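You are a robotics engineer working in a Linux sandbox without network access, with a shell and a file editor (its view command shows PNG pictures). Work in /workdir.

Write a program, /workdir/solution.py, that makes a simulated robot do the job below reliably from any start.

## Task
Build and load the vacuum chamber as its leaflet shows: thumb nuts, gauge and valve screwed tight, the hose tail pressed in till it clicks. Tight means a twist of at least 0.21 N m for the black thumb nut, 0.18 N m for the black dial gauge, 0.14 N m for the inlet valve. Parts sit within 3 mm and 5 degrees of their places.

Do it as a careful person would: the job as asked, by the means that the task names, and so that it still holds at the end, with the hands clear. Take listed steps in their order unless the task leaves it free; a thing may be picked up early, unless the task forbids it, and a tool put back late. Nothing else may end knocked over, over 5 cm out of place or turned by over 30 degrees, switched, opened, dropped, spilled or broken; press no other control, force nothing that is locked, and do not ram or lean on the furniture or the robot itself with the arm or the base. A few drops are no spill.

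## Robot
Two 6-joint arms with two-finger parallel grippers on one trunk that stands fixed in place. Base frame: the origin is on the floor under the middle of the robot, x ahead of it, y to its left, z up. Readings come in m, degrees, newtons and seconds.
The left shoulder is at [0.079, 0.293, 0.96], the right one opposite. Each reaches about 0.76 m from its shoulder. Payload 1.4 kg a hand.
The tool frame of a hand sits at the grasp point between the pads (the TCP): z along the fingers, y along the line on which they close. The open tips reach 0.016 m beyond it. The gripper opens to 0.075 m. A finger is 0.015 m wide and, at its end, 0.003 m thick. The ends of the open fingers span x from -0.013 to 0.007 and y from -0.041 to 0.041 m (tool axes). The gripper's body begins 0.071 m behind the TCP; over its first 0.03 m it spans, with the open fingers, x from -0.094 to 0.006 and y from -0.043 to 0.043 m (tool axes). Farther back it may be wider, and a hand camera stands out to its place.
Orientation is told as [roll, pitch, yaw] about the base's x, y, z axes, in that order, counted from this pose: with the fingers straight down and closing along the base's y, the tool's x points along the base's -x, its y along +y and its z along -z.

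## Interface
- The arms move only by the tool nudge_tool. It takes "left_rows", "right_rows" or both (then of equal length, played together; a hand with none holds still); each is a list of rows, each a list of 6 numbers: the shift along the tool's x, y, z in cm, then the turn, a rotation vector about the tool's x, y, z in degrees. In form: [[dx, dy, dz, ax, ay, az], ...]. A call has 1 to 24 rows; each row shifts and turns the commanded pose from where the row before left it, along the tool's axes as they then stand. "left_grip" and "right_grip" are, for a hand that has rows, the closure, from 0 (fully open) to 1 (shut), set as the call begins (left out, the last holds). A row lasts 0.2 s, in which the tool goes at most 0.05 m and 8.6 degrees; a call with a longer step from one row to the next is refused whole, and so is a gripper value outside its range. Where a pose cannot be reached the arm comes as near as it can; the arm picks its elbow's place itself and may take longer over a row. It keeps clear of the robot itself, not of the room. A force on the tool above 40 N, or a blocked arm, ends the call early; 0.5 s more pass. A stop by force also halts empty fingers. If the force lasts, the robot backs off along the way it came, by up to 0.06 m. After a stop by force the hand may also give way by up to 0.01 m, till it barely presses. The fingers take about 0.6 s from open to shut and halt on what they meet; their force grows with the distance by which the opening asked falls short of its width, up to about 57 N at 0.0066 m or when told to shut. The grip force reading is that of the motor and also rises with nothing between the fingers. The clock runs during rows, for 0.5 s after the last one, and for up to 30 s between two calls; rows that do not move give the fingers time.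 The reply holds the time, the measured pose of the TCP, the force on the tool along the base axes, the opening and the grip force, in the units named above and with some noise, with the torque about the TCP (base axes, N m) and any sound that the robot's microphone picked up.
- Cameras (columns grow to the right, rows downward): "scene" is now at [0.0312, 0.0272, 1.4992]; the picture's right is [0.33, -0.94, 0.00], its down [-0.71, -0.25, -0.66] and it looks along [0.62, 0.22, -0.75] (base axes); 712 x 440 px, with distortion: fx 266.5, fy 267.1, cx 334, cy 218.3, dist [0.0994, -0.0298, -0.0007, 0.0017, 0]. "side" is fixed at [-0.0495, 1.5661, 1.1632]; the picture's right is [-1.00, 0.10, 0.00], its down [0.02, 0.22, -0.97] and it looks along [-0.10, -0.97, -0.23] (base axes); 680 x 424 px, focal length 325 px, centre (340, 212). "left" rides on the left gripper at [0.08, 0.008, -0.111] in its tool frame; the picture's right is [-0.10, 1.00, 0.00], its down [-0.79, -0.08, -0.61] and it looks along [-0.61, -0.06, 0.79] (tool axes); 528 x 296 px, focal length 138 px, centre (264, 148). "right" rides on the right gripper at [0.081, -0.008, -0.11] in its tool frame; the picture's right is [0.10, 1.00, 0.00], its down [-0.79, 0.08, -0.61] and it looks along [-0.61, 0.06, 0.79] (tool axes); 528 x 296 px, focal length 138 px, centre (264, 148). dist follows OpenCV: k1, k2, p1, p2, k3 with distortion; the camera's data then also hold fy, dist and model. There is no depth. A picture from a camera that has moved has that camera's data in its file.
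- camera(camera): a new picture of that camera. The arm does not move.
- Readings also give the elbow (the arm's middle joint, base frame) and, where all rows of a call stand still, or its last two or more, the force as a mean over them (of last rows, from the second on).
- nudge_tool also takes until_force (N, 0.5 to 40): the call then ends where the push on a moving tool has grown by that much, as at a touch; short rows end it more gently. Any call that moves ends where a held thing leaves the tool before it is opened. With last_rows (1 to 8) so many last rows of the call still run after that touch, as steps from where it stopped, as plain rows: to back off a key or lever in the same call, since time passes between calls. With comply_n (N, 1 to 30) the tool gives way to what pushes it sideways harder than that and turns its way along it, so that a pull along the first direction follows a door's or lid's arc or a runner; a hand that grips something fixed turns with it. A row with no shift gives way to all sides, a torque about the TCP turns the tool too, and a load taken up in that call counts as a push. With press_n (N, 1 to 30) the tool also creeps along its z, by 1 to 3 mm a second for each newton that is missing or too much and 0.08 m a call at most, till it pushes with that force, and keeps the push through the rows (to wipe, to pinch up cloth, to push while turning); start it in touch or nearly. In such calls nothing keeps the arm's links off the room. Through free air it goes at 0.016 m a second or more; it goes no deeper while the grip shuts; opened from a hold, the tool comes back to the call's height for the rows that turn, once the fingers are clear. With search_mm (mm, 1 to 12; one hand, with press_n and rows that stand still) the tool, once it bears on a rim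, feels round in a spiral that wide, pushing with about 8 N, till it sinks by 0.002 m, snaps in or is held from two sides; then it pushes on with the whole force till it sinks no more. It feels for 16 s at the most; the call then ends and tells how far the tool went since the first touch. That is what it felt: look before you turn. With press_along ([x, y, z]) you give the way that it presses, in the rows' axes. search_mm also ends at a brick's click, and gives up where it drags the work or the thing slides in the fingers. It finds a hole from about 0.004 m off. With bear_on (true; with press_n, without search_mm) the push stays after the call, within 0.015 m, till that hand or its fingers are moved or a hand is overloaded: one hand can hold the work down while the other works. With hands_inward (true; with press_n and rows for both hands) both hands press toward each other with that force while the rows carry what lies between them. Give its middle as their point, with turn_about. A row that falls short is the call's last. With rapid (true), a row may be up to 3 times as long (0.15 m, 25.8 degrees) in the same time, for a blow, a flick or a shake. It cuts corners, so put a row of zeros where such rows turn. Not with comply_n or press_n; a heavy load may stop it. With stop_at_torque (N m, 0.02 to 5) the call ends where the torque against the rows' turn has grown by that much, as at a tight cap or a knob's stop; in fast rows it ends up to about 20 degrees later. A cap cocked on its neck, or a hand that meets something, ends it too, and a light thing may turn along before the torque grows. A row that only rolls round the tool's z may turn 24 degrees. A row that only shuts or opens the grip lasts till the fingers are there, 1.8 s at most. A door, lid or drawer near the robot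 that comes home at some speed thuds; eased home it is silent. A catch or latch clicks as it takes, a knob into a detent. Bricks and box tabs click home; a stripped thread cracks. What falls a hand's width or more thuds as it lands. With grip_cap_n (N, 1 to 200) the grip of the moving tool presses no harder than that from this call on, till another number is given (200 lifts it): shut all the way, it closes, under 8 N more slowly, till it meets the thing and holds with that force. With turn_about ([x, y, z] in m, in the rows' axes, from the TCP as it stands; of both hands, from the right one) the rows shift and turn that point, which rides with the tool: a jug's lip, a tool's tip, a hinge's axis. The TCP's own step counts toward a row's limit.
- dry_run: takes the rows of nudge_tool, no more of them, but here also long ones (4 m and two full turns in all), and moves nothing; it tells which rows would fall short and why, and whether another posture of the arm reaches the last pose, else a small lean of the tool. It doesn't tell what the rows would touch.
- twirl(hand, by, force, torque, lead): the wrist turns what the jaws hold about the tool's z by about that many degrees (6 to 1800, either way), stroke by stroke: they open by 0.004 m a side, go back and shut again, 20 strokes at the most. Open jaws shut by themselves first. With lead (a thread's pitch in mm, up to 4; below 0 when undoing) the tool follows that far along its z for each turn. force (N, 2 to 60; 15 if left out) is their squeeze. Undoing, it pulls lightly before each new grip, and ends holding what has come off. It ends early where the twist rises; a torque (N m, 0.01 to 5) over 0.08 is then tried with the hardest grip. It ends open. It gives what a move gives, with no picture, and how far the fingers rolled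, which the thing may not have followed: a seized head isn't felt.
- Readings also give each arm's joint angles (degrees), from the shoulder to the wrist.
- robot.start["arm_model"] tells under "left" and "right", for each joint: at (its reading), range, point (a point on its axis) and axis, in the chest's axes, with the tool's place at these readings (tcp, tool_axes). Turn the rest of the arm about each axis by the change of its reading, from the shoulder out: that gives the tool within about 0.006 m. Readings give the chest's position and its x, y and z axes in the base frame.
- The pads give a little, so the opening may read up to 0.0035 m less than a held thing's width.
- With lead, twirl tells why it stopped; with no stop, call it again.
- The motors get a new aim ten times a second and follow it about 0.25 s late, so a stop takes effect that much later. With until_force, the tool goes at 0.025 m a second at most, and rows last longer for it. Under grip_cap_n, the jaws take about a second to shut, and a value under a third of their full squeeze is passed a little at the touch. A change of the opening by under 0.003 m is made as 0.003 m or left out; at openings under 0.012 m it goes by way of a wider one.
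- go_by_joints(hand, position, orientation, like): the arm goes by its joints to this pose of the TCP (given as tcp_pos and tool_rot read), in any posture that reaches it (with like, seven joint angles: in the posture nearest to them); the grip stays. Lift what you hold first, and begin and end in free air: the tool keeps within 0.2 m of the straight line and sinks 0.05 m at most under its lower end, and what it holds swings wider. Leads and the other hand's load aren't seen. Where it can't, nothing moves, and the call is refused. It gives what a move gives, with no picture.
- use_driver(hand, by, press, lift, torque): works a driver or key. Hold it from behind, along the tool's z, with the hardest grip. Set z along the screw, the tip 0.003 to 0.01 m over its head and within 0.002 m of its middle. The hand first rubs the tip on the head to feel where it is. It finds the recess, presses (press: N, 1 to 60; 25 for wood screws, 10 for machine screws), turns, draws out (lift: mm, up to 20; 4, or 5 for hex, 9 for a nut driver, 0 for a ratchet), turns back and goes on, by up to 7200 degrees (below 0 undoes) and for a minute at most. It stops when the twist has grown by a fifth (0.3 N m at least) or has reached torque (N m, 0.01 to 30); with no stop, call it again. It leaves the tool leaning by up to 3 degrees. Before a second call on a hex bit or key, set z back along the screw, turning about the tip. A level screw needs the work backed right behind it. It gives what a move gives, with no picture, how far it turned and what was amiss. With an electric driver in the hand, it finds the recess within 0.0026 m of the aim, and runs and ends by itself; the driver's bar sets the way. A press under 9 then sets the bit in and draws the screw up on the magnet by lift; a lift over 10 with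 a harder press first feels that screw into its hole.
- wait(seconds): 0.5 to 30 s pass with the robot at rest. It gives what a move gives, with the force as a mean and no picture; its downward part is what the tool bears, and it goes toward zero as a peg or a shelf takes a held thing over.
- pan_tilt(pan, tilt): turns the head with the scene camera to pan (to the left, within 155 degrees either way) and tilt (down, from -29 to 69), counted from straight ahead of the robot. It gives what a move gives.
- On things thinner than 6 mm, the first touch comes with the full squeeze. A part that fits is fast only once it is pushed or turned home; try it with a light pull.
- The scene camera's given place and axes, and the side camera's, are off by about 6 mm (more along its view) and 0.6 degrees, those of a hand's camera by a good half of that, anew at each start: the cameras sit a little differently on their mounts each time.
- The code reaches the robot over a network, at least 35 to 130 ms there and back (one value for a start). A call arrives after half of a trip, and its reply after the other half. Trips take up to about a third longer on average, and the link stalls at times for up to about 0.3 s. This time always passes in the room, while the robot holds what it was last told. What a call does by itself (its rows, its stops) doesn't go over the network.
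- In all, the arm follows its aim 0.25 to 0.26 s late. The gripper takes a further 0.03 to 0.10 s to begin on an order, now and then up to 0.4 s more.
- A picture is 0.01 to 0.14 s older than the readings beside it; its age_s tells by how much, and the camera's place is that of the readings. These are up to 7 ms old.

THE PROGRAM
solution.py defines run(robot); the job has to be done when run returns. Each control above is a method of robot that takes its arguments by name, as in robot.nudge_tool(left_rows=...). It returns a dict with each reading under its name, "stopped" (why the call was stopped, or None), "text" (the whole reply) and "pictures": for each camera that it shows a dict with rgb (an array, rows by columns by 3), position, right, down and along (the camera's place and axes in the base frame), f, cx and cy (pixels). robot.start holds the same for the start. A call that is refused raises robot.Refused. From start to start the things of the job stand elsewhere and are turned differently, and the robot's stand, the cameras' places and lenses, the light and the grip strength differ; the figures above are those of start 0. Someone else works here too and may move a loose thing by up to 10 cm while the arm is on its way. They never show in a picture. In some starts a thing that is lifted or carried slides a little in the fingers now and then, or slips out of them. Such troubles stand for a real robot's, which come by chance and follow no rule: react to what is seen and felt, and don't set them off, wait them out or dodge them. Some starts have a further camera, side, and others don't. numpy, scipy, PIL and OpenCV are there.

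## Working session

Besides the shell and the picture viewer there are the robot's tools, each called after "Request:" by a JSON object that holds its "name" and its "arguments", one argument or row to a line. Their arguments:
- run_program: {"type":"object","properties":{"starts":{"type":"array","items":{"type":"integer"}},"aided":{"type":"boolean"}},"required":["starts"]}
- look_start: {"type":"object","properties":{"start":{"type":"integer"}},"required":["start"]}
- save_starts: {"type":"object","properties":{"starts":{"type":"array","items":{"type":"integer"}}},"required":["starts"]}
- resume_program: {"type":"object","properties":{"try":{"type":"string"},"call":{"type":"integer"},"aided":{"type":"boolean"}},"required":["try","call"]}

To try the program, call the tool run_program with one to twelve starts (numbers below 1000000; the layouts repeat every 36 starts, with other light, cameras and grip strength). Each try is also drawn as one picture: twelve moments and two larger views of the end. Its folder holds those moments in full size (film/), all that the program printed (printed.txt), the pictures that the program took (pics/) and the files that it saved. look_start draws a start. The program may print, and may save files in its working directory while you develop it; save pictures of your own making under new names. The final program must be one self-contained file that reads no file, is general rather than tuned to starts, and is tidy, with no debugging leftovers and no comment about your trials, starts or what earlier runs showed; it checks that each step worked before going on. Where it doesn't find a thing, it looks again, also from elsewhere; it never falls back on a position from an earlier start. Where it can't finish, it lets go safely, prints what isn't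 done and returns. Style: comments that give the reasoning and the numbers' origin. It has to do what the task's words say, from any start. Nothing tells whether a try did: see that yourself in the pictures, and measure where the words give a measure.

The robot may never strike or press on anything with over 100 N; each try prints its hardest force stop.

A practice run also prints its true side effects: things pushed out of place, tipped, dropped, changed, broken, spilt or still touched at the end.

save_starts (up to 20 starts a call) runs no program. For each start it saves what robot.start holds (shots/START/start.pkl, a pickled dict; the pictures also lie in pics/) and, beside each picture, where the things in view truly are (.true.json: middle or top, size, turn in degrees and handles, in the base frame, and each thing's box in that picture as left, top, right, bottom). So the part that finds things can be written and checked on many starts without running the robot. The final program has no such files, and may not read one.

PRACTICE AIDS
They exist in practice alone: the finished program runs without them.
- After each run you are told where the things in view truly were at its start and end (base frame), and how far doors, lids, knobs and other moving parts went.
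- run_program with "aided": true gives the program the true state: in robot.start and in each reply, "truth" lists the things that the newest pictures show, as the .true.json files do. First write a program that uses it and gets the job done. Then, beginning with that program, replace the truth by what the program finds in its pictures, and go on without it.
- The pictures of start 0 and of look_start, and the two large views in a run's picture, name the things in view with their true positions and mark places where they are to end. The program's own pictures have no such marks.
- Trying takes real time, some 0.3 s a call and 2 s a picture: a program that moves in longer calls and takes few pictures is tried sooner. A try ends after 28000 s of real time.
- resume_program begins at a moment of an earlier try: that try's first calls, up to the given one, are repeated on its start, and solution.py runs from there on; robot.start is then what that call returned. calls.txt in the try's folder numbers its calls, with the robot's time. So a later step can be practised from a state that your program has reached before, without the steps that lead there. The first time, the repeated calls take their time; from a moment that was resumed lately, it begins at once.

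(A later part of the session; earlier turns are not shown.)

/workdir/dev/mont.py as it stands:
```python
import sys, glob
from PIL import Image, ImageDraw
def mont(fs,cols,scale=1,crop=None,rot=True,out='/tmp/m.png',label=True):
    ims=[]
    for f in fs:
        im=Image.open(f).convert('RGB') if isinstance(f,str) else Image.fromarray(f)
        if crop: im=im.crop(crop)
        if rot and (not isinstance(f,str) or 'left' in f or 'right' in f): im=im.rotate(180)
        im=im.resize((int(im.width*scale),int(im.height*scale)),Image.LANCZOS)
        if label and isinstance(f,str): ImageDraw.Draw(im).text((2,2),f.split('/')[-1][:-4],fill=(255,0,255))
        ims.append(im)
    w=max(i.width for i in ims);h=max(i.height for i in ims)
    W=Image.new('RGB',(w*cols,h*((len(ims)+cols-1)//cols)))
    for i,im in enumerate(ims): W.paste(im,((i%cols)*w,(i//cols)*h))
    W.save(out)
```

```bash
cd /workdir && cat src/f_parts.py src/g_finding.py
```

```text
# ---------------------------------------------------------------------------
# The parts. Sizes (mm) were measured from close-up pictures. A part's origin is the
# middle of the face it stands on; the base's label and the gauge's dial face its -y.
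# ---------------------------------------------------------------------------

TABLE = 0.74
LIGHT, BLUE, RED = (0.87, -0.35, 0.35), (-0.4, -0.5, 0.8), (-0.3, 0.95, 0)
STEEL_ON_BLUE, STEEL_ON_WOOD, BRASS = (0.94, 0.2, -0.3), (0, -0.7, 0.7), (0, 0.5, -0.85)
HAZE = (-0.3, -3, 1.5)  # the tube's tint is faint, so it counts threefold
FLOOR, ROD_TOP, VALVE_TOP = 12.8, 160, 43.7
RODS = [(0, 74), (-56.7, -47.6), (56.7, -47.6)]
POCKETS = (-24, 0, 24)
PORTS = {"gauge": (-32, 0), "valve": (32, 0)}


def mark(radius, z, **more):
    """A circle drawn on a face: the mouth of a hole."""
    return Round(radius, (z - 0.1, z), edges="t", clear=True, **more)


def base_solids():
    solids = [Round(88, (0, FLOOR), tone=BLUE),
              Round(46.25, (FLOOR, 26.3), hole=43.65, edges="tT", tone=STEEL_ON_BLUE),
              box((-30.2, 30.2), (-76, -70.1), (FLOOR, 12.9), edges="t", tone=STEEL_ON_BLUE)]
    for side in (1, -1):
        solids.append(box((-30, 30), (-1.6, 1.6), (FLOOR, 20.7), at=(0, 17.75 * side), edges="t", tone=STEEL_ON_BLUE))
        solids.append(box((-1.7, 1.7), (-8, 8), (FLOOR, 20.7), at=(40.3 * side, 0), edges="t", tone=STEEL_ON_BLUE))
    for at in RODS:
        solids += [hexagon(7.6, (FLOOR, 18.4), at=at, edges="t", tone=STEEL_ON_BLUE),
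                   Round(3.9, (18.4, 132), at=at, edges="s"), Round(3.9, (132, ROD_TOP), at=at, edges="ts")]
    return solids


def lid_solids():
    a = np.arange(72) * 5 * DEG
    circle = np.column_stack([np.cos(a), np.sin(a)])
    rim = np.vstack([63 * circle] + [14.1 * circle[::3] + at for at in RODS])
    solids = [Prism(rim[ConvexHull(rim).vertices], (0, 6), edges="t", tone=STEEL_ON_WOOD)]
    solids += [mark(4.6, 6, at=at, tone=DARK) for at in RODS]
    for at in PORTS.values():
        solids += [Round(18.3, (6, 6.5), at=at, edges="t", tone=BRASS), hexagon(15, (6.5, 16), at=at, edges=""),
                   mark(7, 14.7, at=at, tone=DARK)]
    return solids


def cradle_walls():
    return ([box((-37.5, 37.5), (-2, 2), (0, 20), at=(0, 13 * side)) for side in (1, -1)]
            + [box((-1.2, 1.2), (-15, 15), (0, 20), at=(x, 0)) for x in (-36.3, -12, 12, 36.3)]
            + [box((-37.5, 37.5), (-15, 15), (0, 4))])


def gauge_solids():
    dial = pose(turn(90 * DEG * EX), (0, 0, 42 * MM))
    return [Round(26, (-11, 11), frame=dial), box((-6.7, 6.7), (-6.7, 6.7), (3, 17), edges="s"),
            Round(9.8, (0, 3), edges="bs"), Round(6.4, (-12, 0), edges="bs")]


def valve_solids():
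    return [hexagon(11.5, (0, 8), edges="bs"), Round(11, (8, 30), edges="s"), Round(9.5, (30, VALVE_TOP), edges="ts"),
            mark(5, VALVE_TOP, tone=DARK), box((-16.5, 16.5), (-20, -15.2), (13, 23), tone=RED),
            Round(6.4, (-12, 0), edges="bs")]


TRAY_TOP = 18
PEGS = [(56 * k, 0) for k in range(-2, 3)]
TRAY_PLACES = [("washer", (*at, 26)) for at in PEGS[:3]] + [("ring", (*at, 26)) for at in PEGS[3:]] + [
    ("gauge", (-106, 66, TRAY_TOP)), ("valve", (-48, 66, TRAY_TOP)), ("tail", (-3.7, 66, TRAY_TOP))] + [
    ("blank", (38 + 45 * k, 66, 5)) for k in range(3)]

# kind: (solids as the cameras see them, how many times it repeats in a full turn; 0 for round)
SHAPES = {
    "base": (base_solids(), 1),
    "black gasket": ([Round(59.8, (0, 4), hole=48.5, edges="tbTB", tone=DARK)], 0),
    "cradle": ([box((-37.5, 37.5), (-15, 15), (0, 20), tone=LIGHT)] + [
        box((-10.2, 10.2), (-10.5, 10.5), (19.9, 20), at=(x, 0), edges="t", tone=DARK, clear=True) for x in POCKETS], 2),
    "blank": ([box((-10, 10), (-10, 10), (0, 80))], 4),
    "sinker": ([box((-38.8, 38.8), (-14.8, 14.8), (0, 12), edges="ts"), Round(6.5, (12, 24), edges="ts")], 2),
    "tube": ([Glass(54, (0, 110), hole=48.8, edges="s", tone=HAZE, clear=True)], 0),
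    "red gasket": ([Round(59.8, (0, 10), hole=46.8, edges="tbT", tone=RED)], 0),
    "lid": (lid_solids(), 1),
    "washer": ([Round(11, (0, 2), edges=""), mark(11, 2.1), mark(4.45, 2.1)], 0),
    "nut": ([Round(14.8, (5.9, 15.4), tone=DARK), Round(9, (0, 5.9), edges=""), mark(4, 15.4, tone=DARK),
             mark(8.6, -0.05, tone=BRASS), mark(4, -0.05, tone=DARK)], 0),
    "ring": ([Round(10, (0, 3), hole=6.8, edges="tbT", tone=BLUE)], 0),
    "gauge": (gauge_solids(), 1),
    "valve": (valve_solids(), 1),
    "tail": ([Round(7, (0, 9)), Round(4, (9, 33), edges="ts"), Round(4.4, (-12, 0), edges="bs")], 0),
    "rod": ([Round(3.9, (-12, 0), edges="s"), mark(3.9, 0.05)], 0),  # its free end
    "port": ([Round(13, (-9.5, -1.3), edges=""), mark(7, -1.25, tone=DARK)], 0),  # its top
    "tray": ([box((-141.6, 147.8), (-26, 94), (0, TRAY_TOP), edges="tb")], 1),
}
BODIES = {  # where what a finger meets differs from what a camera sees
    "cradle": cradle_walls(),
    "tube": SHAPES["tube"][0],
    "lid": [solid for solid in SHAPES["lid"][0] if not solid.clear] + [Round(20, (-12, 0))],
    "battens": [Round(70, (0, 8))],  # under the black gasket; a fingertip may rest on them
    "clutter": [box((190, 600), (-60, 130), (0, 45)), box((170, 600), (130, 400), (0, 100))],  # right of the tray
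    "tray": SHAPES["tray"][0] + [Round(5.5, (TRAY_TOP, 26), at=at) for at in PEGS],
}
PLAINNESS = {"tube": 0.5, "lid": 0.65, "valve": 0.65, "gauge": 0.65}  # how well its edges show, where not fully
# Other ways to lie after a fall, the easiest to right first: (tilt about y, turn about its own axis), in degrees.
RESTS = {"blank": [(90, 0)], "tube": [(90, 0)], "nut": [(90, 0), (180, 0)],
         "cradle": [(90, 0), (90, 90), (180, 0)], "sinker": [(90, 0), (90, 90), (124, 90), (180, 0)],
         "valve": [(60, 90), (90, -15), (90, -90), (90, -165), (116, 90), (180, 0)],
         "gauge": [(68, 0), (68, 180), (90, 90), (90, -90)], "tail": [(90, 0), (97, 0)]}
REVERSIBLE = ("blank", "washer", "ring", "black gasket", "tube")
STEMMED = ("valve", "gauge", "tail")  # these hardly stand on the table


class Thing:
    """A part or an obstacle, at the pose T."""

    def __init__(self, kind, T, body=None):
        self.kind, self.T = kind, T
        self.solids, self.symmetry = SHAPES.get(kind, ([], 1))
        self.body = body or BODIES.get(kind) or [s for s in self.solids if not s.clear]
        self.corners = np.vstack([apply(s.frame, np.column_stack([ring, np.full(len(ring), z)]))
                                  for s in self.body for ring in [s.footprint()]
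                                  for z in np.linspace(s.low, s.high, int((s.high - s.low) / 0.03) + 2)])
        self.bounds, self.plainness = (self.corners.min(0), self.corners.max(0)), PLAINNESS.get(kind, 1)
        self.middle, self.size = np.mean(self.bounds, 0), np.ptp(self.bounds, axis=0)
        self.fitted = self.on_tray = False  # built into the chamber; still in its place on the tray
        self.taken_from = T, False  # its pose, and whether on the tray, when it was last taken
        self.slack = self.twist = 0.0  # of a screw: its way down to its seat; the last twist read on it

    def distance(self, points, far):
        """Distance of points from the thing; any over `far` may be given as too small, but not under it."""
        p = apply(inverse(self.T), points)
        distance = norm(np.maximum(np.maximum(self.bounds[0] - p, p - self.bounds[1]), 0))
        near = distance < far
        if near.any():
            distance[near] = np.min([s.distance(p[near]) for s in self.body], 0)
        return distance

    def shadow_distance(self, points):
        """Distance of points from the thing as seen from above; negative inside its outline."""
        hull = ConvexHull(apply(self.T, self.corners)[:, :2]).equations
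        return (points[..., :2] @ hull[:, :2].T + hull[:, 2]).max(-1)

    def alike(self, T, any_turn=False):
        """The poses that look the same as T, or all its turns about its own axis."""
        step = 2 * np.pi / self.symmetry if self.symmetry and not any_turn else 10 * DEG
        return [T @ flat(yaw=yaw) for yaw in np.arange(0, 2 * np.pi - 1e-6, step)]

    def rests(self):
        """The rotations in which it can lie, upright first."""
        return [turn(tilt * DEG * EY) @ turn(spin * DEG * EZ) for tilt, spin in [(0, 0)] + RESTS.get(self.kind, [])]

    def laid_out(self, rest, place, step=30 * DEG, every=False):
        """Its poses on a level place, in a rest turned `every` way, or each way that looks different."""
        repeats = 1 if every or abs(rest[2, 2]) < 0.99 else self.symmetry or 360
        T = pose(rest, -np.r_[(rest @ self.middle)[:2], (self.corners @ rest[2]).min()])
        return [flat(*place, yaw) @ T for yaw in np.arange(0, 2 * np.pi / repeats - 1e-6, step)]

    def right_way_up(self, T):
        flip = pose(turn(np.pi * EX), 2 * self.middle[2] * EZ)
        return T @ flip if self.kind in REVERSIBLE and T[2, 2] < -0.1 else T


def tray_parts(tray):
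    parts = [Thing(kind, tray.T @ pose(at=np.array(at) * MM)) for kind, at in TRAY_PLACES]
    for part in parts:
        part.on_tray = True
    return parts


# ---------------------------------------------------------------------------
# Finding parts: colours tell roughly where one lies, its edges then tell exactly.
# Every camera is balanced so that the table's wood has one colour. The others are given
# against that, as logarithms: brightness, red over green, blue over the other two.
# ---------------------------------------------------------------------------

WOOD = np.array([135.0, 120.0, 82.0])
COLOURS = {  # mean and spread, measured on the parts
    "wood": ((-0.04, 0, 0), (0.18, 0.045, 0.06)),
    "pale": ((0.36, 0.03, -0.08), (0.12, 0.05, 0.08)),
    "haze": ((0.03, -0.11, 0.15), (0.18, 0.045, 0.06)),
    "grey": ((0.08, -0.17, 0.29), (0.22, 0.06, 0.08)),
    "white": ((0.6, -0.11, 0.3), (0.18, 0.06, 0.08)),
    "black": ((-1.0, -0.1, 0.27), (0.3, 0.12, 0.18)),
    "blue": ((-0.27, -0.41, 0.84), (0.3, 0.16, 0.22)),
    "red": ((-0.3, 0.65, -0.39), (0.25, 0.22, 0.22)),
    "brass": ((-0.15, 0, -0.35), (0.35, 0.08, 0.18)),
}


def around(radius, z, at=(0, 0), count=12):
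    a = 2 * np.pi * np.arange(count) / count
    return np.column_stack([at[0] + radius * np.cos(a), at[1] + radius * np.sin(a), 0 * a + z])


def grid(xs, ys, z):
    return np.stack(np.meshgrid(xs, ys, z), -1).reshape(-1, 3).astype(float)


def beside(colours, x, y, z):
    """One group of points for each side of a rectangle."""
    return ([(colours, grid((-0.6 * x, 0, 0.6 * x), (side * y,), z)) for side in (1, -1)]
            + [(colours, grid((-x, x), (-0.3 * y, 0, 0.3 * y), z))])


# kind: (height of its foot over the table, [(colours, points in mm)]); a "-" before colours means "not".
# The first group is the same whichever way the part is turned.
PAINT = {
    "base": (0, [("blue", np.vstack([around(80, 12, count=18), around(62, 12)])), ("-blue", around(99, 6, count=18))]),
    "tray": (0, [("pale", around(20, 18)), ("pale", grid(np.arange(-130, 140, 33), (-18, 22), 18)),
                 ("-pale", np.vstack([grid(np.arange(-120, 140, 40), (-42,), 0), grid((-156, 162), (-10, 20), 9)])),
                 ("-wood pale", np.vstack([around(7, 27, at, 6) for at in PEGS]))]),
    "lid": (12, [("grey", around(5, 6, count=4)),
                 ("grey", np.vstack([grid((-12, 0, 12), (30, 45), 6), grid((-40, -20, 0, 20, 40), (-33, -46), 6)])),
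                 ("-grey white", np.vstack([around(12, 16, at, 6) for at in PORTS.values()])),
                 ("-grey", np.array([(0, -74, 6), (-62, 45, 6), (62, 45, 6), (-76, 0, 6), (76, 0, 6)])),
                 ("grey", np.array([(0.85 * x, 0.85 * y, 6) for x, y in RODS]))]),
    "red gasket": (0, [("red", around(54, 8, count=20)), ("-red", np.vstack([around(36, 5), around(72, 5)]))]),
    "black gasket": (12, [("black", around(54, 3, count=20)), ("-black", around(38, 3)), ("-black", around(70, 3))]),
    "cradle": (0, [("white grey", around(10, 20)), ("white grey", grid((-32, -16, 16, 32), (-11, 0, 11), 20)),
                   ("-white", grid(POCKETS, (0,), 20)), *beside("white", 36, 13, 20)[::2],
                   *beside("-white grey", 52, 30, 10)]),
    "sinker": (0, [("grey", around(11, 12)), ("grey", grid((-32, -18, 18, 32), (-9, 0, 9), 12)),
                   *beside("-grey white", 49, 26, 6)]),
    "tube": (0, [("haze grey", np.vstack([around(42, z) for z in (10, 55, 100)])),
                 ("-haze grey", around(130, 55)), ("-haze grey", grid((0,), (-66, 66), (30, 55, 80)))]),
    "nut": (0, [("black", around(9, 13, count=8)), ("-black", around(26, 7)), ("wood haze", around(26, 7))]),
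}


def wood_gains(views, table):
    """Gains that give the table its standard colour; most of these points show bare wood."""
    seen = [sample(view.rgb, pixels)[view.usable(pixels)] for view in views for pixels in [view.project(table)]]
    return WOOD / np.maximum(np.median(np.vstack(seen), 0), 10)


def colour_shares(view):
    """For each colour a picture of how surely a pixel has it."""
    r, g, b = np.log((cv2.GaussianBlur(view.balanced, (0, 0), 0.6) + 3) / (WOOD + 3)).transpose(2, 0, 1)
    colour = np.dstack([(r + g + b) / 3, r - g, b - (r + g) / 2])
    odds = {name: np.exp(-0.5 * np.sum(((colour - mean) / spread) ** 2, -1))
            for name, (mean, spread) in COLOURS.items()}
    total = sum(odds.values()) + 0.003
    return {name: odd / total for name, odd in odds.items()}


def paint_score(view, paint, places, yaw):
    """How well the colours round each place suit the part: 0 to 1."""
    score = np.ones(len(places))
    for colours, points in paint:
        live = np.flatnonzero(score > 0.15)
        pixels = view.project(places[live, None] + apply(flat(yaw=yaw), points * MM))
        usable = view.usable(pixels)
        u, v = np.moveaxis(np.round(pixels).astype(int) * usable[..., None], -1, 0)
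        share = sum(view.shares[name][v, u] for name in colours.lstrip("-").split())
        share = 1 - share if colours[0] == "-" else share
        score[live] *= np.sum(share * usable, 1) / np.maximum(usable.sum(1), 0.6 * len(points))
    return score * (score > 0.15)


def candidates(view, kind, low, high, known, count):
    """The likeliest poses of a part on the table between two corners, best first, with their scores."""
    foot, paint = PAINT[kind]
    view.shares = view.shares or colour_shares(view)
    size, symmetry = max(norm(points[:, :2]).max() for _, points in paint) * MM, SHAPES[kind][1]
    step = np.clip(size / 15, 3 * MM, 6 * MM)
    places = grid(np.arange(low[0], high[0], step), np.arange(low[1], high[1], step), TABLE + foot * MM)
    places = places[paint_score(view, paint[:1], places, 0) > 0.3]
    for thing in known:
        places = places[thing.shadow_distance(places) > 8 * MM]
    yaws = np.arange(0, 2 * np.pi / symmetry, 1.5 * step / size) if symmetry and kind != "base" else [0.0]
    scores = np.array([paint_score(view, paint, places, yaw) for yaw in yaws])
    best, found = scores.max(0), []
    while len(found) < count and best.any():
        k = best.argmax()
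        found.append((flat(*places[k], yaws[scores[:, k].argmax()]), best[k]))
        best = np.where(norm(places - places[k]) < max(0.025, 0.3 * size), 0, best)
    return found


def search(views, kind, low, high, known, count=1):
    """Fits of up to `count` parts of a kind, sought by colour in the first view and checked in all."""
    solids, found = SHAPES[kind][0], []
    others = [(thing.solids, thing.T) for thing in known]
    for T, score in candidates(views[0], kind, low, high, known, count + 2):
        if len(found) >= count and score < 0.6 * found[count - 1][0]:
            break
        if kind == "base":  # its colour is the same all round; the rods and rails tell its turn
            T = max((Fit(views[:1], solids, T @ flat(yaw=yaw * DEG), (5, 5, 0.5, 0.1, 0.1, 5), reaches=(3, 2))
                     for yaw in range(0, 360, 10)), key=lambda fit: fit.match).T
        fit = Fit(views[:1], solids, T, (8, 8, 0.5, 0.1, 0.1, 6), others, reaches=(4, 3, 2, 1.5))
        if len(views) > 1:
            fit = Fit(nearest_views(views, T), solids, T, (8, 8, 5, 1, 1, 6), others,
                      reaches=(6, 4, 3, 2, 1.5, 1.5), start=fit.T)
        found = sorted(found + [(score * min(fit.match / 0.5, 1), fit)], key=lambda f: -f[0])
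    return [fit for merit, fit in found[:count] if merit > 0.15]


def nearest_views(views, T, count=6):
    """The first view, and the nearest others that show a place."""
    showing = [view for view in views[1:] if view.usable(view.project(T[:3, 3] + 0.01 * EZ))]
    return views[:1] + sorted(showing, key=lambda view: norm(view.T[:3, 3] - T[:3, 3]))[:count]


def table_edges(view):
    """The x of the table's front edge and the y of its left end: where the wood's colour ends."""
    view.shares = view.shares or colour_shares(view)
    xs, ys = np.arange(0.1, 0.6, 4 * MM), np.arange(-0.3, 0.9, 4 * MM)
    pixels = view.project(grid(xs, ys, TABLE)).reshape(len(ys), len(xs), 2)
    wood = (sample(view.shares["wood"] + view.shares["pale"], pixels) > 0.7) & view.usable(pixels)
    front = np.argmax(wood[ys < 0.35].mean(0) > 0.55)
    return xs[front], ys[np.flatnonzero(wood[:, front + 2:].mean(1) > 0.5)[-1]]
```

```bash
cd /workdir && cat dev/ev.py dev/ev.sh; sed -n 1,200p dev/lib.py; ls runs | tail -12
```

```text
"""python dev/ev.py OUT kinds(comma|all) RUN...: replays sight_seat on the snapshots, carrying the estimate along; errors against the truth"""
exec(open('/workdir/dev/lib.py').read())
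import time
NOTE=[]
def note(*a): NOTE.append(a)
def replay_run(run,kinds,most=9,each=None):
    L=load_log(run); S=load_snaps(run); byn={l['n']:l for l in L}; out=[]; prev=None; k=0
    took=[int(l.split()[0]) for l in open(f'/workdir/runs/{run}/notes.txt') if 'CHECKPOINT took' in l]
    for n,d in S.items():
        kind=d['things'][[a['held'] for a in d['arms'] if a['held'] is not None][0]]['kind']; seq=max(t for t in took if t<=n)
        k=k+1 if prev and prev[0]==seq else 0
        if (kinds and kind not in kinds) or k>=most: continue
        c,arm,seat,V=from_snap(L,d); it=iter(V); c.look=lambda a=None:next(it); thing=arm.held
        if k:
            p=prev[1]; pa=[a for a in p.arms if a.side==arm.side][0]; arm.in_hand,arm.as_taken=pa.in_hand,pa.as_taken; seat.target.T=prev[2].target.T
            for a,b in zip(c.arms,p.arms):
                for key in('corrections','hold'):
                    if hasattr(b,key): setattr(a,key,getattr(b,key))
        else: arm.in_hand=arm.as_taken; seat.target.T=seat.expected
        prev=(seq,c,seat); NOTE.clear(); t0=time.time()
        try: mouth=c.sight_seat(arm,seat,seat.eyes)
        except Failed as e: print(run,n,kind,e); continue
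        r=dict(run=run,n=n,kind=kind,seq=seq,k=k,eyes=len(V),notes=list(NOTE),cpu=time.time()-t0,in_hand=arm.in_hand,as_taken=arm.as_taken)
        P=V[0].T@inverse(arm.mount)@arm.in_hand; r['P']=P; r['rel']=(arm.part-mouth)[:3,3]*1000; r['tilt']=tilt_of(P)/DEG
        r['fk']=(arm.tool[:3,3])*1000; r['mouth']=mouth; r['tool']=arm.tool
        tr=true_at(L,n+1); base=c.one('base').T
        if kind in tr and 'base' in tr:
            B=np.r_[tr['base'][0]['centre'][:2],TABLE]; mid=apply(P,thing.middle if kind!='lid' else np.array([0,12.5,8])*MM)
            t=min(tr[kind],key=lambda t:norm(t['centre']-mid)); tk=seat.target.kind
            if norm(t['centre']-mid)<.03:
                r['err']=((mid-base[:3,3])-(t['centre']-B))*1000; r['ttilt']=t['tilt']
                r['yaw']=wrapped(yaw_of(P)-yaw_of(base)-(t['yaw']-tr['base'][0]['yaw'])*DEG,np.pi/2)/DEG if thing.symmetry else 0
                if tk in tr: r['terr']=((seat.target.T[:3,3]-base[:3,3])-(np.r_[tr[tk][0]['centre'][:2],tr[tk][0]['foot_top_z'][0]]-B))*1000
        out.append(r)
        if each: each(r,c,arm,seat,V)
    return out
def report(R,detail=()):
    for kind in dict.fromkeys(r['kind'] for r in R):
        X=[r for r in R if r['kind']==kind and r['k']>0]; Y=[r for r in X if 'err' in r]; s=f'{kind:12s} n={len(X):3d} cpu {np.mean([r["cpu"] for r in X]):.2f}'
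        J=[norm((a['in_hand']-b['in_hand'])[:3,3])*1000 for a,b in zip(X,X[1:]) if a['seq']==b['seq']]
        if J: s+=f' jump {np.mean(J):.2f}'
        if Y:
            E=np.array([r['err']-r.get('terr',0) for r in Y]); h=norm(E[:,:2])
            s+=f' xy med {np.median(h):.2f} p90 {np.percentile(h,90):.2f} max {h.max():.1f} | z {E[:,2].mean():.1f}+-{E[:,2].std():.1f} | yaw {np.sqrt(np.mean([r["yaw"]**2 for r in Y])):.1f} tilt {np.sqrt(np.mean([(r["tilt"]-r["ttilt"])**2 for r in Y])):.1f}'
        print(s)
if __name__=='__main__' and len(sys.argv)>3:
    R=[r for run in sys.argv[3:] for r in replay_run(run,None if sys.argv[2]=='all' else sys.argv[2].split(','))]
    pickle.dump(R,open(sys.argv[1],'wb'))
cd /workdir; export OMP_NUM_THREADS=1
python dev/ev.py /tmp/ev_a.pkl "$2" 037_start{0,1,15,8} & python dev/ev.py /tmp/ev_b.pkl "$2" 037_start{7,10,17}; wait
python - <<P
import sys; sys.argv=['x']
exec(open('/workdir/dev/ev.py').read())
R=pickle.load(open('/tmp/ev_a.pkl','rb'))+pickle.load(open('/tmp/ev_b.pkl','rb')); pickle.dump(R,open('/tmp/ev_$1.pkl','wb')); report(R)
P
"""dev: loads src/*.py into one namespace and adds offline helpers"""
import glob, pickle, sys, os, json
sys.path.insert(0,'/workdir/dev')
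for _f in sorted(glob.glob('/workdir/src/*.py')): exec(compile(open(_f).read(),_f,'exec'))
from mont import mont
np.set_printoptions(precision=3,suppress=True,linewidth=170)
def read_tool(s,h): return pose(Rotation.from_euler('xyz',s[h+'_tool_rot'],degrees=True).as_matrix()@FINGERS_DOWN,s[h+'_tcp_pos'])
def draw(v,items,scale=3,boxsize=None,centre=None,masked=True,rot=False,col=(255,0,255)):
    im=cv2.resize(v.rgb,None,fx=scale,fy=scale,interpolation=cv2.INTER_CUBIC); U=[np.zeros((0,2))]
    for m,T in items:
        o=Outline(v,m,T,[i for i in items if i[0] is not m and not isinstance(i[0][0],Wire)],masked); U.append(o.at)
        for u in (o.at+.5)*scale-.5: cv2.circle(im,(int(round(u[0])),int(round(u[1]))),0 if scale<4 else 1,col,-1)
    if boxsize is not None:
        U=np.vstack(U); c=v.project(np.array(centre)) if centre is not None else (U.min(0)+U.max(0))/2 if len(U) else v.middle
        bw,bh=(boxsize,boxsize) if np.isscalar(boxsize) else boxsize
        x0=int(np.clip(c[0]*scale-bw/2,0,im.shape[1]-bw)); y0=int(np.clip(c[1]*scale-bh/2,0,im.shape[0]-bh)); im=im[y0:y0+bh,x0:x0+bw]
    return np.ascontiguousarray(im[::-1,::-1] if rot else im)
def shape_fit(views,poses,make,P,free,reach=1.5,iters=4,spread=(1,1,1,.2,.2,.2),masked=True,others=(),quiet=False):
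    """shape parameters (mm) and one pose per view, each held toward its start"""
    P0=list(poses); W=np.diag(1/(np.array(spread)*np.repeat([MM,DEG],3))**2)
    for it in range(iters):
        nf=len(free); H=np.zeros((nf,nf)); bb=np.zeros(nf); st=[]; ss=0;sw=0
        for v,To,Tp in zip(views,poses,P0):
            mk=(lambda P: make(P,v)) if make.__code__.co_argcount==2 else make
            o=Outline(v,mk(P),To,others,masked); eye=inverse(o.to_camera)[:3,3]; Js=[]
            if len(o.at)<6: st.append((np.zeros((6,6)),np.zeros((6,nf)),np.zeros(6))); continue
            for k in free:
                X2=np.vstack([c for s in mk({**P,k:P[k]+1e-4}) for c in s.curves(eye)])[:,:3]
                Js.append(((o.pixels(X2[o.shown])-o.at)*o.normals).sum(1)/1e-4 if len(X2)==len(o.shown) else np.zeros(len(o.at)))
            Js=np.stack(Js,1); d,w=o.measure(reach); w=o.weights*w/(1+(d/(reach*.5))**2)**2/.25; J=o.jacobian(); back=inverse(To)@Tp
            A=np.linalg.inv(J.T@(J*w[:,None])+W); B=J.T@(Js*w[:,None]); c=J.T@(w*d)+W@np.r_[back[:3,3],turn_vector(back)]
            H+=Js.T@(Js*w[:,None])-B.T@A@B; bb+=Js.T@(w*d)-B.T@A@c; st.append((A,B,c)); ss+=(w*d*d).sum(); sw+=w.sum()
        x=np.linalg.solve(H+np.eye(nf)*.3,bb)
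        P={**P,**{k:P[k]+dx for k,dx in zip(free,x)}}; poses=[To@nudged(A@(c-B@x)) for To,(A,B,c) in zip(poses,st)]
    if not quiet: print({k:round(float(P[k]),2) for k in free},'rms',round(np.sqrt(ss/sw),3))
    return P,poses
def ortho(V,To,z,ext,res=.25,centre=(0,0),mode='median',hide=None):
    xs=np.arange(-ext,ext,res)+res/2; X=np.stack(np.meshgrid(xs+centre[0],-xs+centre[1]),-1); X=np.dstack([X,np.full(X.shape[:2],z)])*MM; out=[]
    for k,v in enumerate(V):
        T=To[k] if isinstance(To,list) else To
        uv=v.project(apply(T,X)); im=sample(v.rgb,uv).astype(np.float32); im[~v.usable(uv)]=np.nan; out.append(im)
    import warnings; warnings.simplefilter('ignore')
    return np.nan_to_num((np.nanmedian if mode=='median' else np.nanmean)(out,0)).clip(0,255).astype(np.uint8)
def ticks(im,x0,y1,res,step=10):
    h,w=im.shape[:2]; im=np.ascontiguousarray(im)
    for x in np.arange(np.ceil(x0/step)*step,x0+w*res,step): u=int((x-x0)/res); cv2.line(im,(u,0),(u,8),(255,0,255)); cv2.putText(im,f'{x:.0f}',(u-8,20),0,.35,(255,0,255))
    for y in np.arange(np.floor(y1/step)*step,y1-h*res,-step): u=int((y1-y)/res); cv2.line(im,(0,u),(8,u),(255,0,255)); cv2.putText(im,f'{y:.0f}',(10,u+4),0,.35,(255,0,255))
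    return im
class FakeLink:
    def __init__(s,start): s.readings=dict(start); s.pic=None
    def call(s,name,**k): return {'pictures':s.pic}
def replay(run,start=None):
    """arms and views of a logged run"""
    L=pickle.load(open(f'/workdir/runs/{run}/log.pkl','rb'))
    st=L[0]['start'] if 'start' in L[0] else pickle.load(open(f'/workdir/shots/{start}/start.pkl','rb'))
    link=FakeLink(st); arms={h:Arm(link,h) for h in ('left','right')}; V=[]
    for i,l in enumerate(L):
        if l['name']=='camera':
            c=l['args']['camera']; link.readings.update(l['state']); link.pic=l['pics']
            V.append(arms[c].look() if c in arms else View(l['pics'][c])); V[-1].index=i; V[-1].state=l['state']
    return L,arms,V
def load1():
    """start 1 close-ups (009) and base views (006), bundle adjusted"""
    L,arms,V=replay('009_start1',1); L6,_,V6=replay('006_start1',1)
    cal,P,P6=pickle.load(open('/workdir/runs/009_start1/cal.pkl','rb'))
    for h in arms: arms[h].offsets,arms[h].mount=cal[h]
    for v,T in zip(V+V6,P+P6): v.T=T
    return arms,V,V6
def sideview(v,T,xr,zr,res=.25,y=0,step=None):
    """picture resampled on the plane y=const of frame T (mm)"""
    xs=np.arange(xr[0],xr[1],res)+res/2; zs=np.arange(zr[1],zr[0],-res)-res/2
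    X,Z=np.meshgrid(xs,zs); P=np.dstack([X,0*X+y,Z])*MM
    uv=v.project(apply(T,P)); im=sample(v.rgb,uv); im[~v.usable(uv)]=0
    return ticks(im,xr[0],zr[1],res,step or (10 if res<.6 else 50))
def facing(v,x,y,z=.74):
    """frame at (x,y,z) whose -y points to the camera"""
    d=np.array([x,y])-v.T[:2,3]; return flat(x,y,z,np.arctan2(d[1],d[0])-np.pi/2)
def top(V,T,z,ext,res=.25,centre=(0,0),mode='median'): return ticks(ortho(V,T,z,ext,res,centre,mode),centre[0]-ext,centre[1]+ext,res)
def show(ims,cols,scale=1,out='/tmp/m.png'): mont([np.ascontiguousarray(i) for i in ims],cols,scale,rot=False,out=out)
def nearest(V,p,n,margin=12):
    vs=[v for v in V if v.arm and v.usable(v.project(np.array(p))+np.array([[0,0],[margin,0],[-margin,0],[0,margin],[0,-margin]])).all()]
    return sorted(vs,key=lambda v:apply(inverse(v.T),p)[2])[:n]
def measure_part(V,make,P,T,free,n=12,others=(),h=.01,spread=(4,4,3,.5,.5,3),reaches=(4,3,2,1.5,1.5),masked=True):
    vs=nearest(V,T[:3,3]+h*EZ,n)
    for i in range(2):
        f=Fit(vs,make(P),T,spread,others,reaches=reaches if i==0 else (2,1.5),start=None if i==0 else f.T)
        P,poses=shape_fit(vs,[f.T]*len(vs),make,P,free,reach=2 if i==0 else 1.5,iters=4,spread=(1,1,1,.2,.2,.2),others=others,quiet=i==0)
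    print('  at',f.T[:3,3]*1000,'yaw',yaw_of(f.T)/DEG,'tilt',tilt_of(f.T)/DEG,'match',round(f.match,2),len(vs))
    return P,vs,poses
from PIL import Image
def load_log(run):
    d=glob.glob(f'/workdir/runs/{int(run):03d}_*')[0] if str(run).isdigit() else f'/workdir/runs/{run}'
    L=pickle.load(open(d+'/log.pkl','rb')); state={}
    fs={c:sorted(glob.glob(d+f'/pics/*_{c}.png'),key=lambda f:int(os.path.basename(f).split('_')[0])) for c in ('left','right','scene','side')}
    for l in L:
        state={**state,**l['reply']}; l['state']=state
        for c,p in (l['reply'].get('pictures') or {}).items():
            if fs[c]: p['file']=fs[c].pop(0)
    return L
def with_rgb(pics): return {c:{**p,'rgb':np.array(Image.open(p['file']).convert('RGB'))} for c,p in pics.items() if 'file' in p}
def log_views(L,cal=None):
    link=FakeLink({**L[0]['reply'],'pictures':with_rgb(L[0]['reply']['pictures'])}); arms={h:Arm(link,h) for h in ('left','right')}; V=[]
    if cal:
        for h in arms: arms[h].offsets,arms[h].mount,arms[h].chain.root=cal[h]
    for l in L:
        if l['name']=='camera':
            c=l['args']['camera']; link.readings.update(l['state']); link.pic=with_rgb(l['reply']['pictures'])
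            V.append(arms[c].look() if c in arms else View(link.pic[c])); V[-1].n=l['n']; V[-1].state=l['state']
    return arms,V
KIND={'chamber base':'base','flat black gasket':'black gasket','red rim gasket':'red gasket','clear chamber tube':'tube','white blank cradle':'cradle','steel sinker weight':'sinker','chamber lid':'lid','maple pen blank':'blank','wide steel washer':'washer','blue sealing ring':'ring','black thumb nut':'nut'}
def truth(s):
    out={}
    for f in glob.glob(f'/workdir/shots/{s}/pics/*.true.json'):
        for t in json.load(open(f))['things']:
            k=KIND.get(t['name'],t['name']); T=flat(*t['centre'][:2],t['foot_top_z'][0],t['yaw']*DEG)
            if k=='lid': T=T@flat(0,-.0125,0)
            if not any(norm(T[:3,3]-U[:3,3])<.005 for U in out.get(k,[])): out.setdefault(k,[]).append(T)
    return out
exec(open('/workdir/dev/tail.py').read().replace('Link.call=_call',''))
def note(*a): print(*[f'{x:.2f}' if isinstance(x,float) else x for x in a])
def checkpoint(*a): pass
def snapshot(*a): pass
class NoRobot: start={}
def load_state(run,n,cls=None):
    d=glob.glob(f'/workdir/runs/{int(run):03d}_*')[0] if str(run).isdigit() else f'/workdir/runs/{run}'
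    return undump(cls or globals().get('Job',Cell),NoRobot(),pickle.load(open(f'{d}/state_{n}.pkl','rb')))
def view_at(L,c,n):
    l=[l for l in L if l['n']==n and l['name']=='camera'][0]; side=l['args']['camera']
    c.link.readings.update(l['state']); pics=with_rgb(l['reply']['pictures']); c.link.call=lambda *a,**k:{'pictures':pics}
    v=c.look({a.side:a for a in c.arms}.get(side)); v.n=n; return v
def cams(L): return [(l['n'],l['args']['camera'][0]) for l in L if l['name']=='camera']
def crop(v,p,scale=8,size=(640,480),items=(),rot=True):
    return draw(v,list(items),scale,size,np.array(p),rot=rot)
def load_snaps(run): return {d['n']:d for d in pickle.load(open(f'/workdir/runs/{run}/snaps.pkl','rb'))}
def from_snap(L,d):
    """cell, worker, seat and the views of one sight_seat"""
    d=copy.deepcopy(d); c=undump(Job,NoRobot(),d); s=dict(d['seat']); kind,T,eyes=s.pop('kind'),s.pop('T'),s.pop('eyes')
    seat=Seat.__new__(Seat); seat.__dict__.update(s); seat.target=Thing(kind,T) if kind in('rod','port') else c.one(kind)
    V=[view_at(L,c,d['n']+1+k) for k in range(len(eyes))]; seat.eyes=[v.arm for v in V]
    return c,V[0].arm,seat,V
def true_at(L,n):
    out={}
    for t in [l for l in L if l['n']==n][0]['reply'].get('truth') or []: out.setdefault(KIND.get(t['name'],t['name']),[]).append(t)
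    return out
036_start3
036_start5
036_start6
036_start7
037_start0
037_start1
037_start10
037_start15
037_start17
037_start7
037_start8
fake
```

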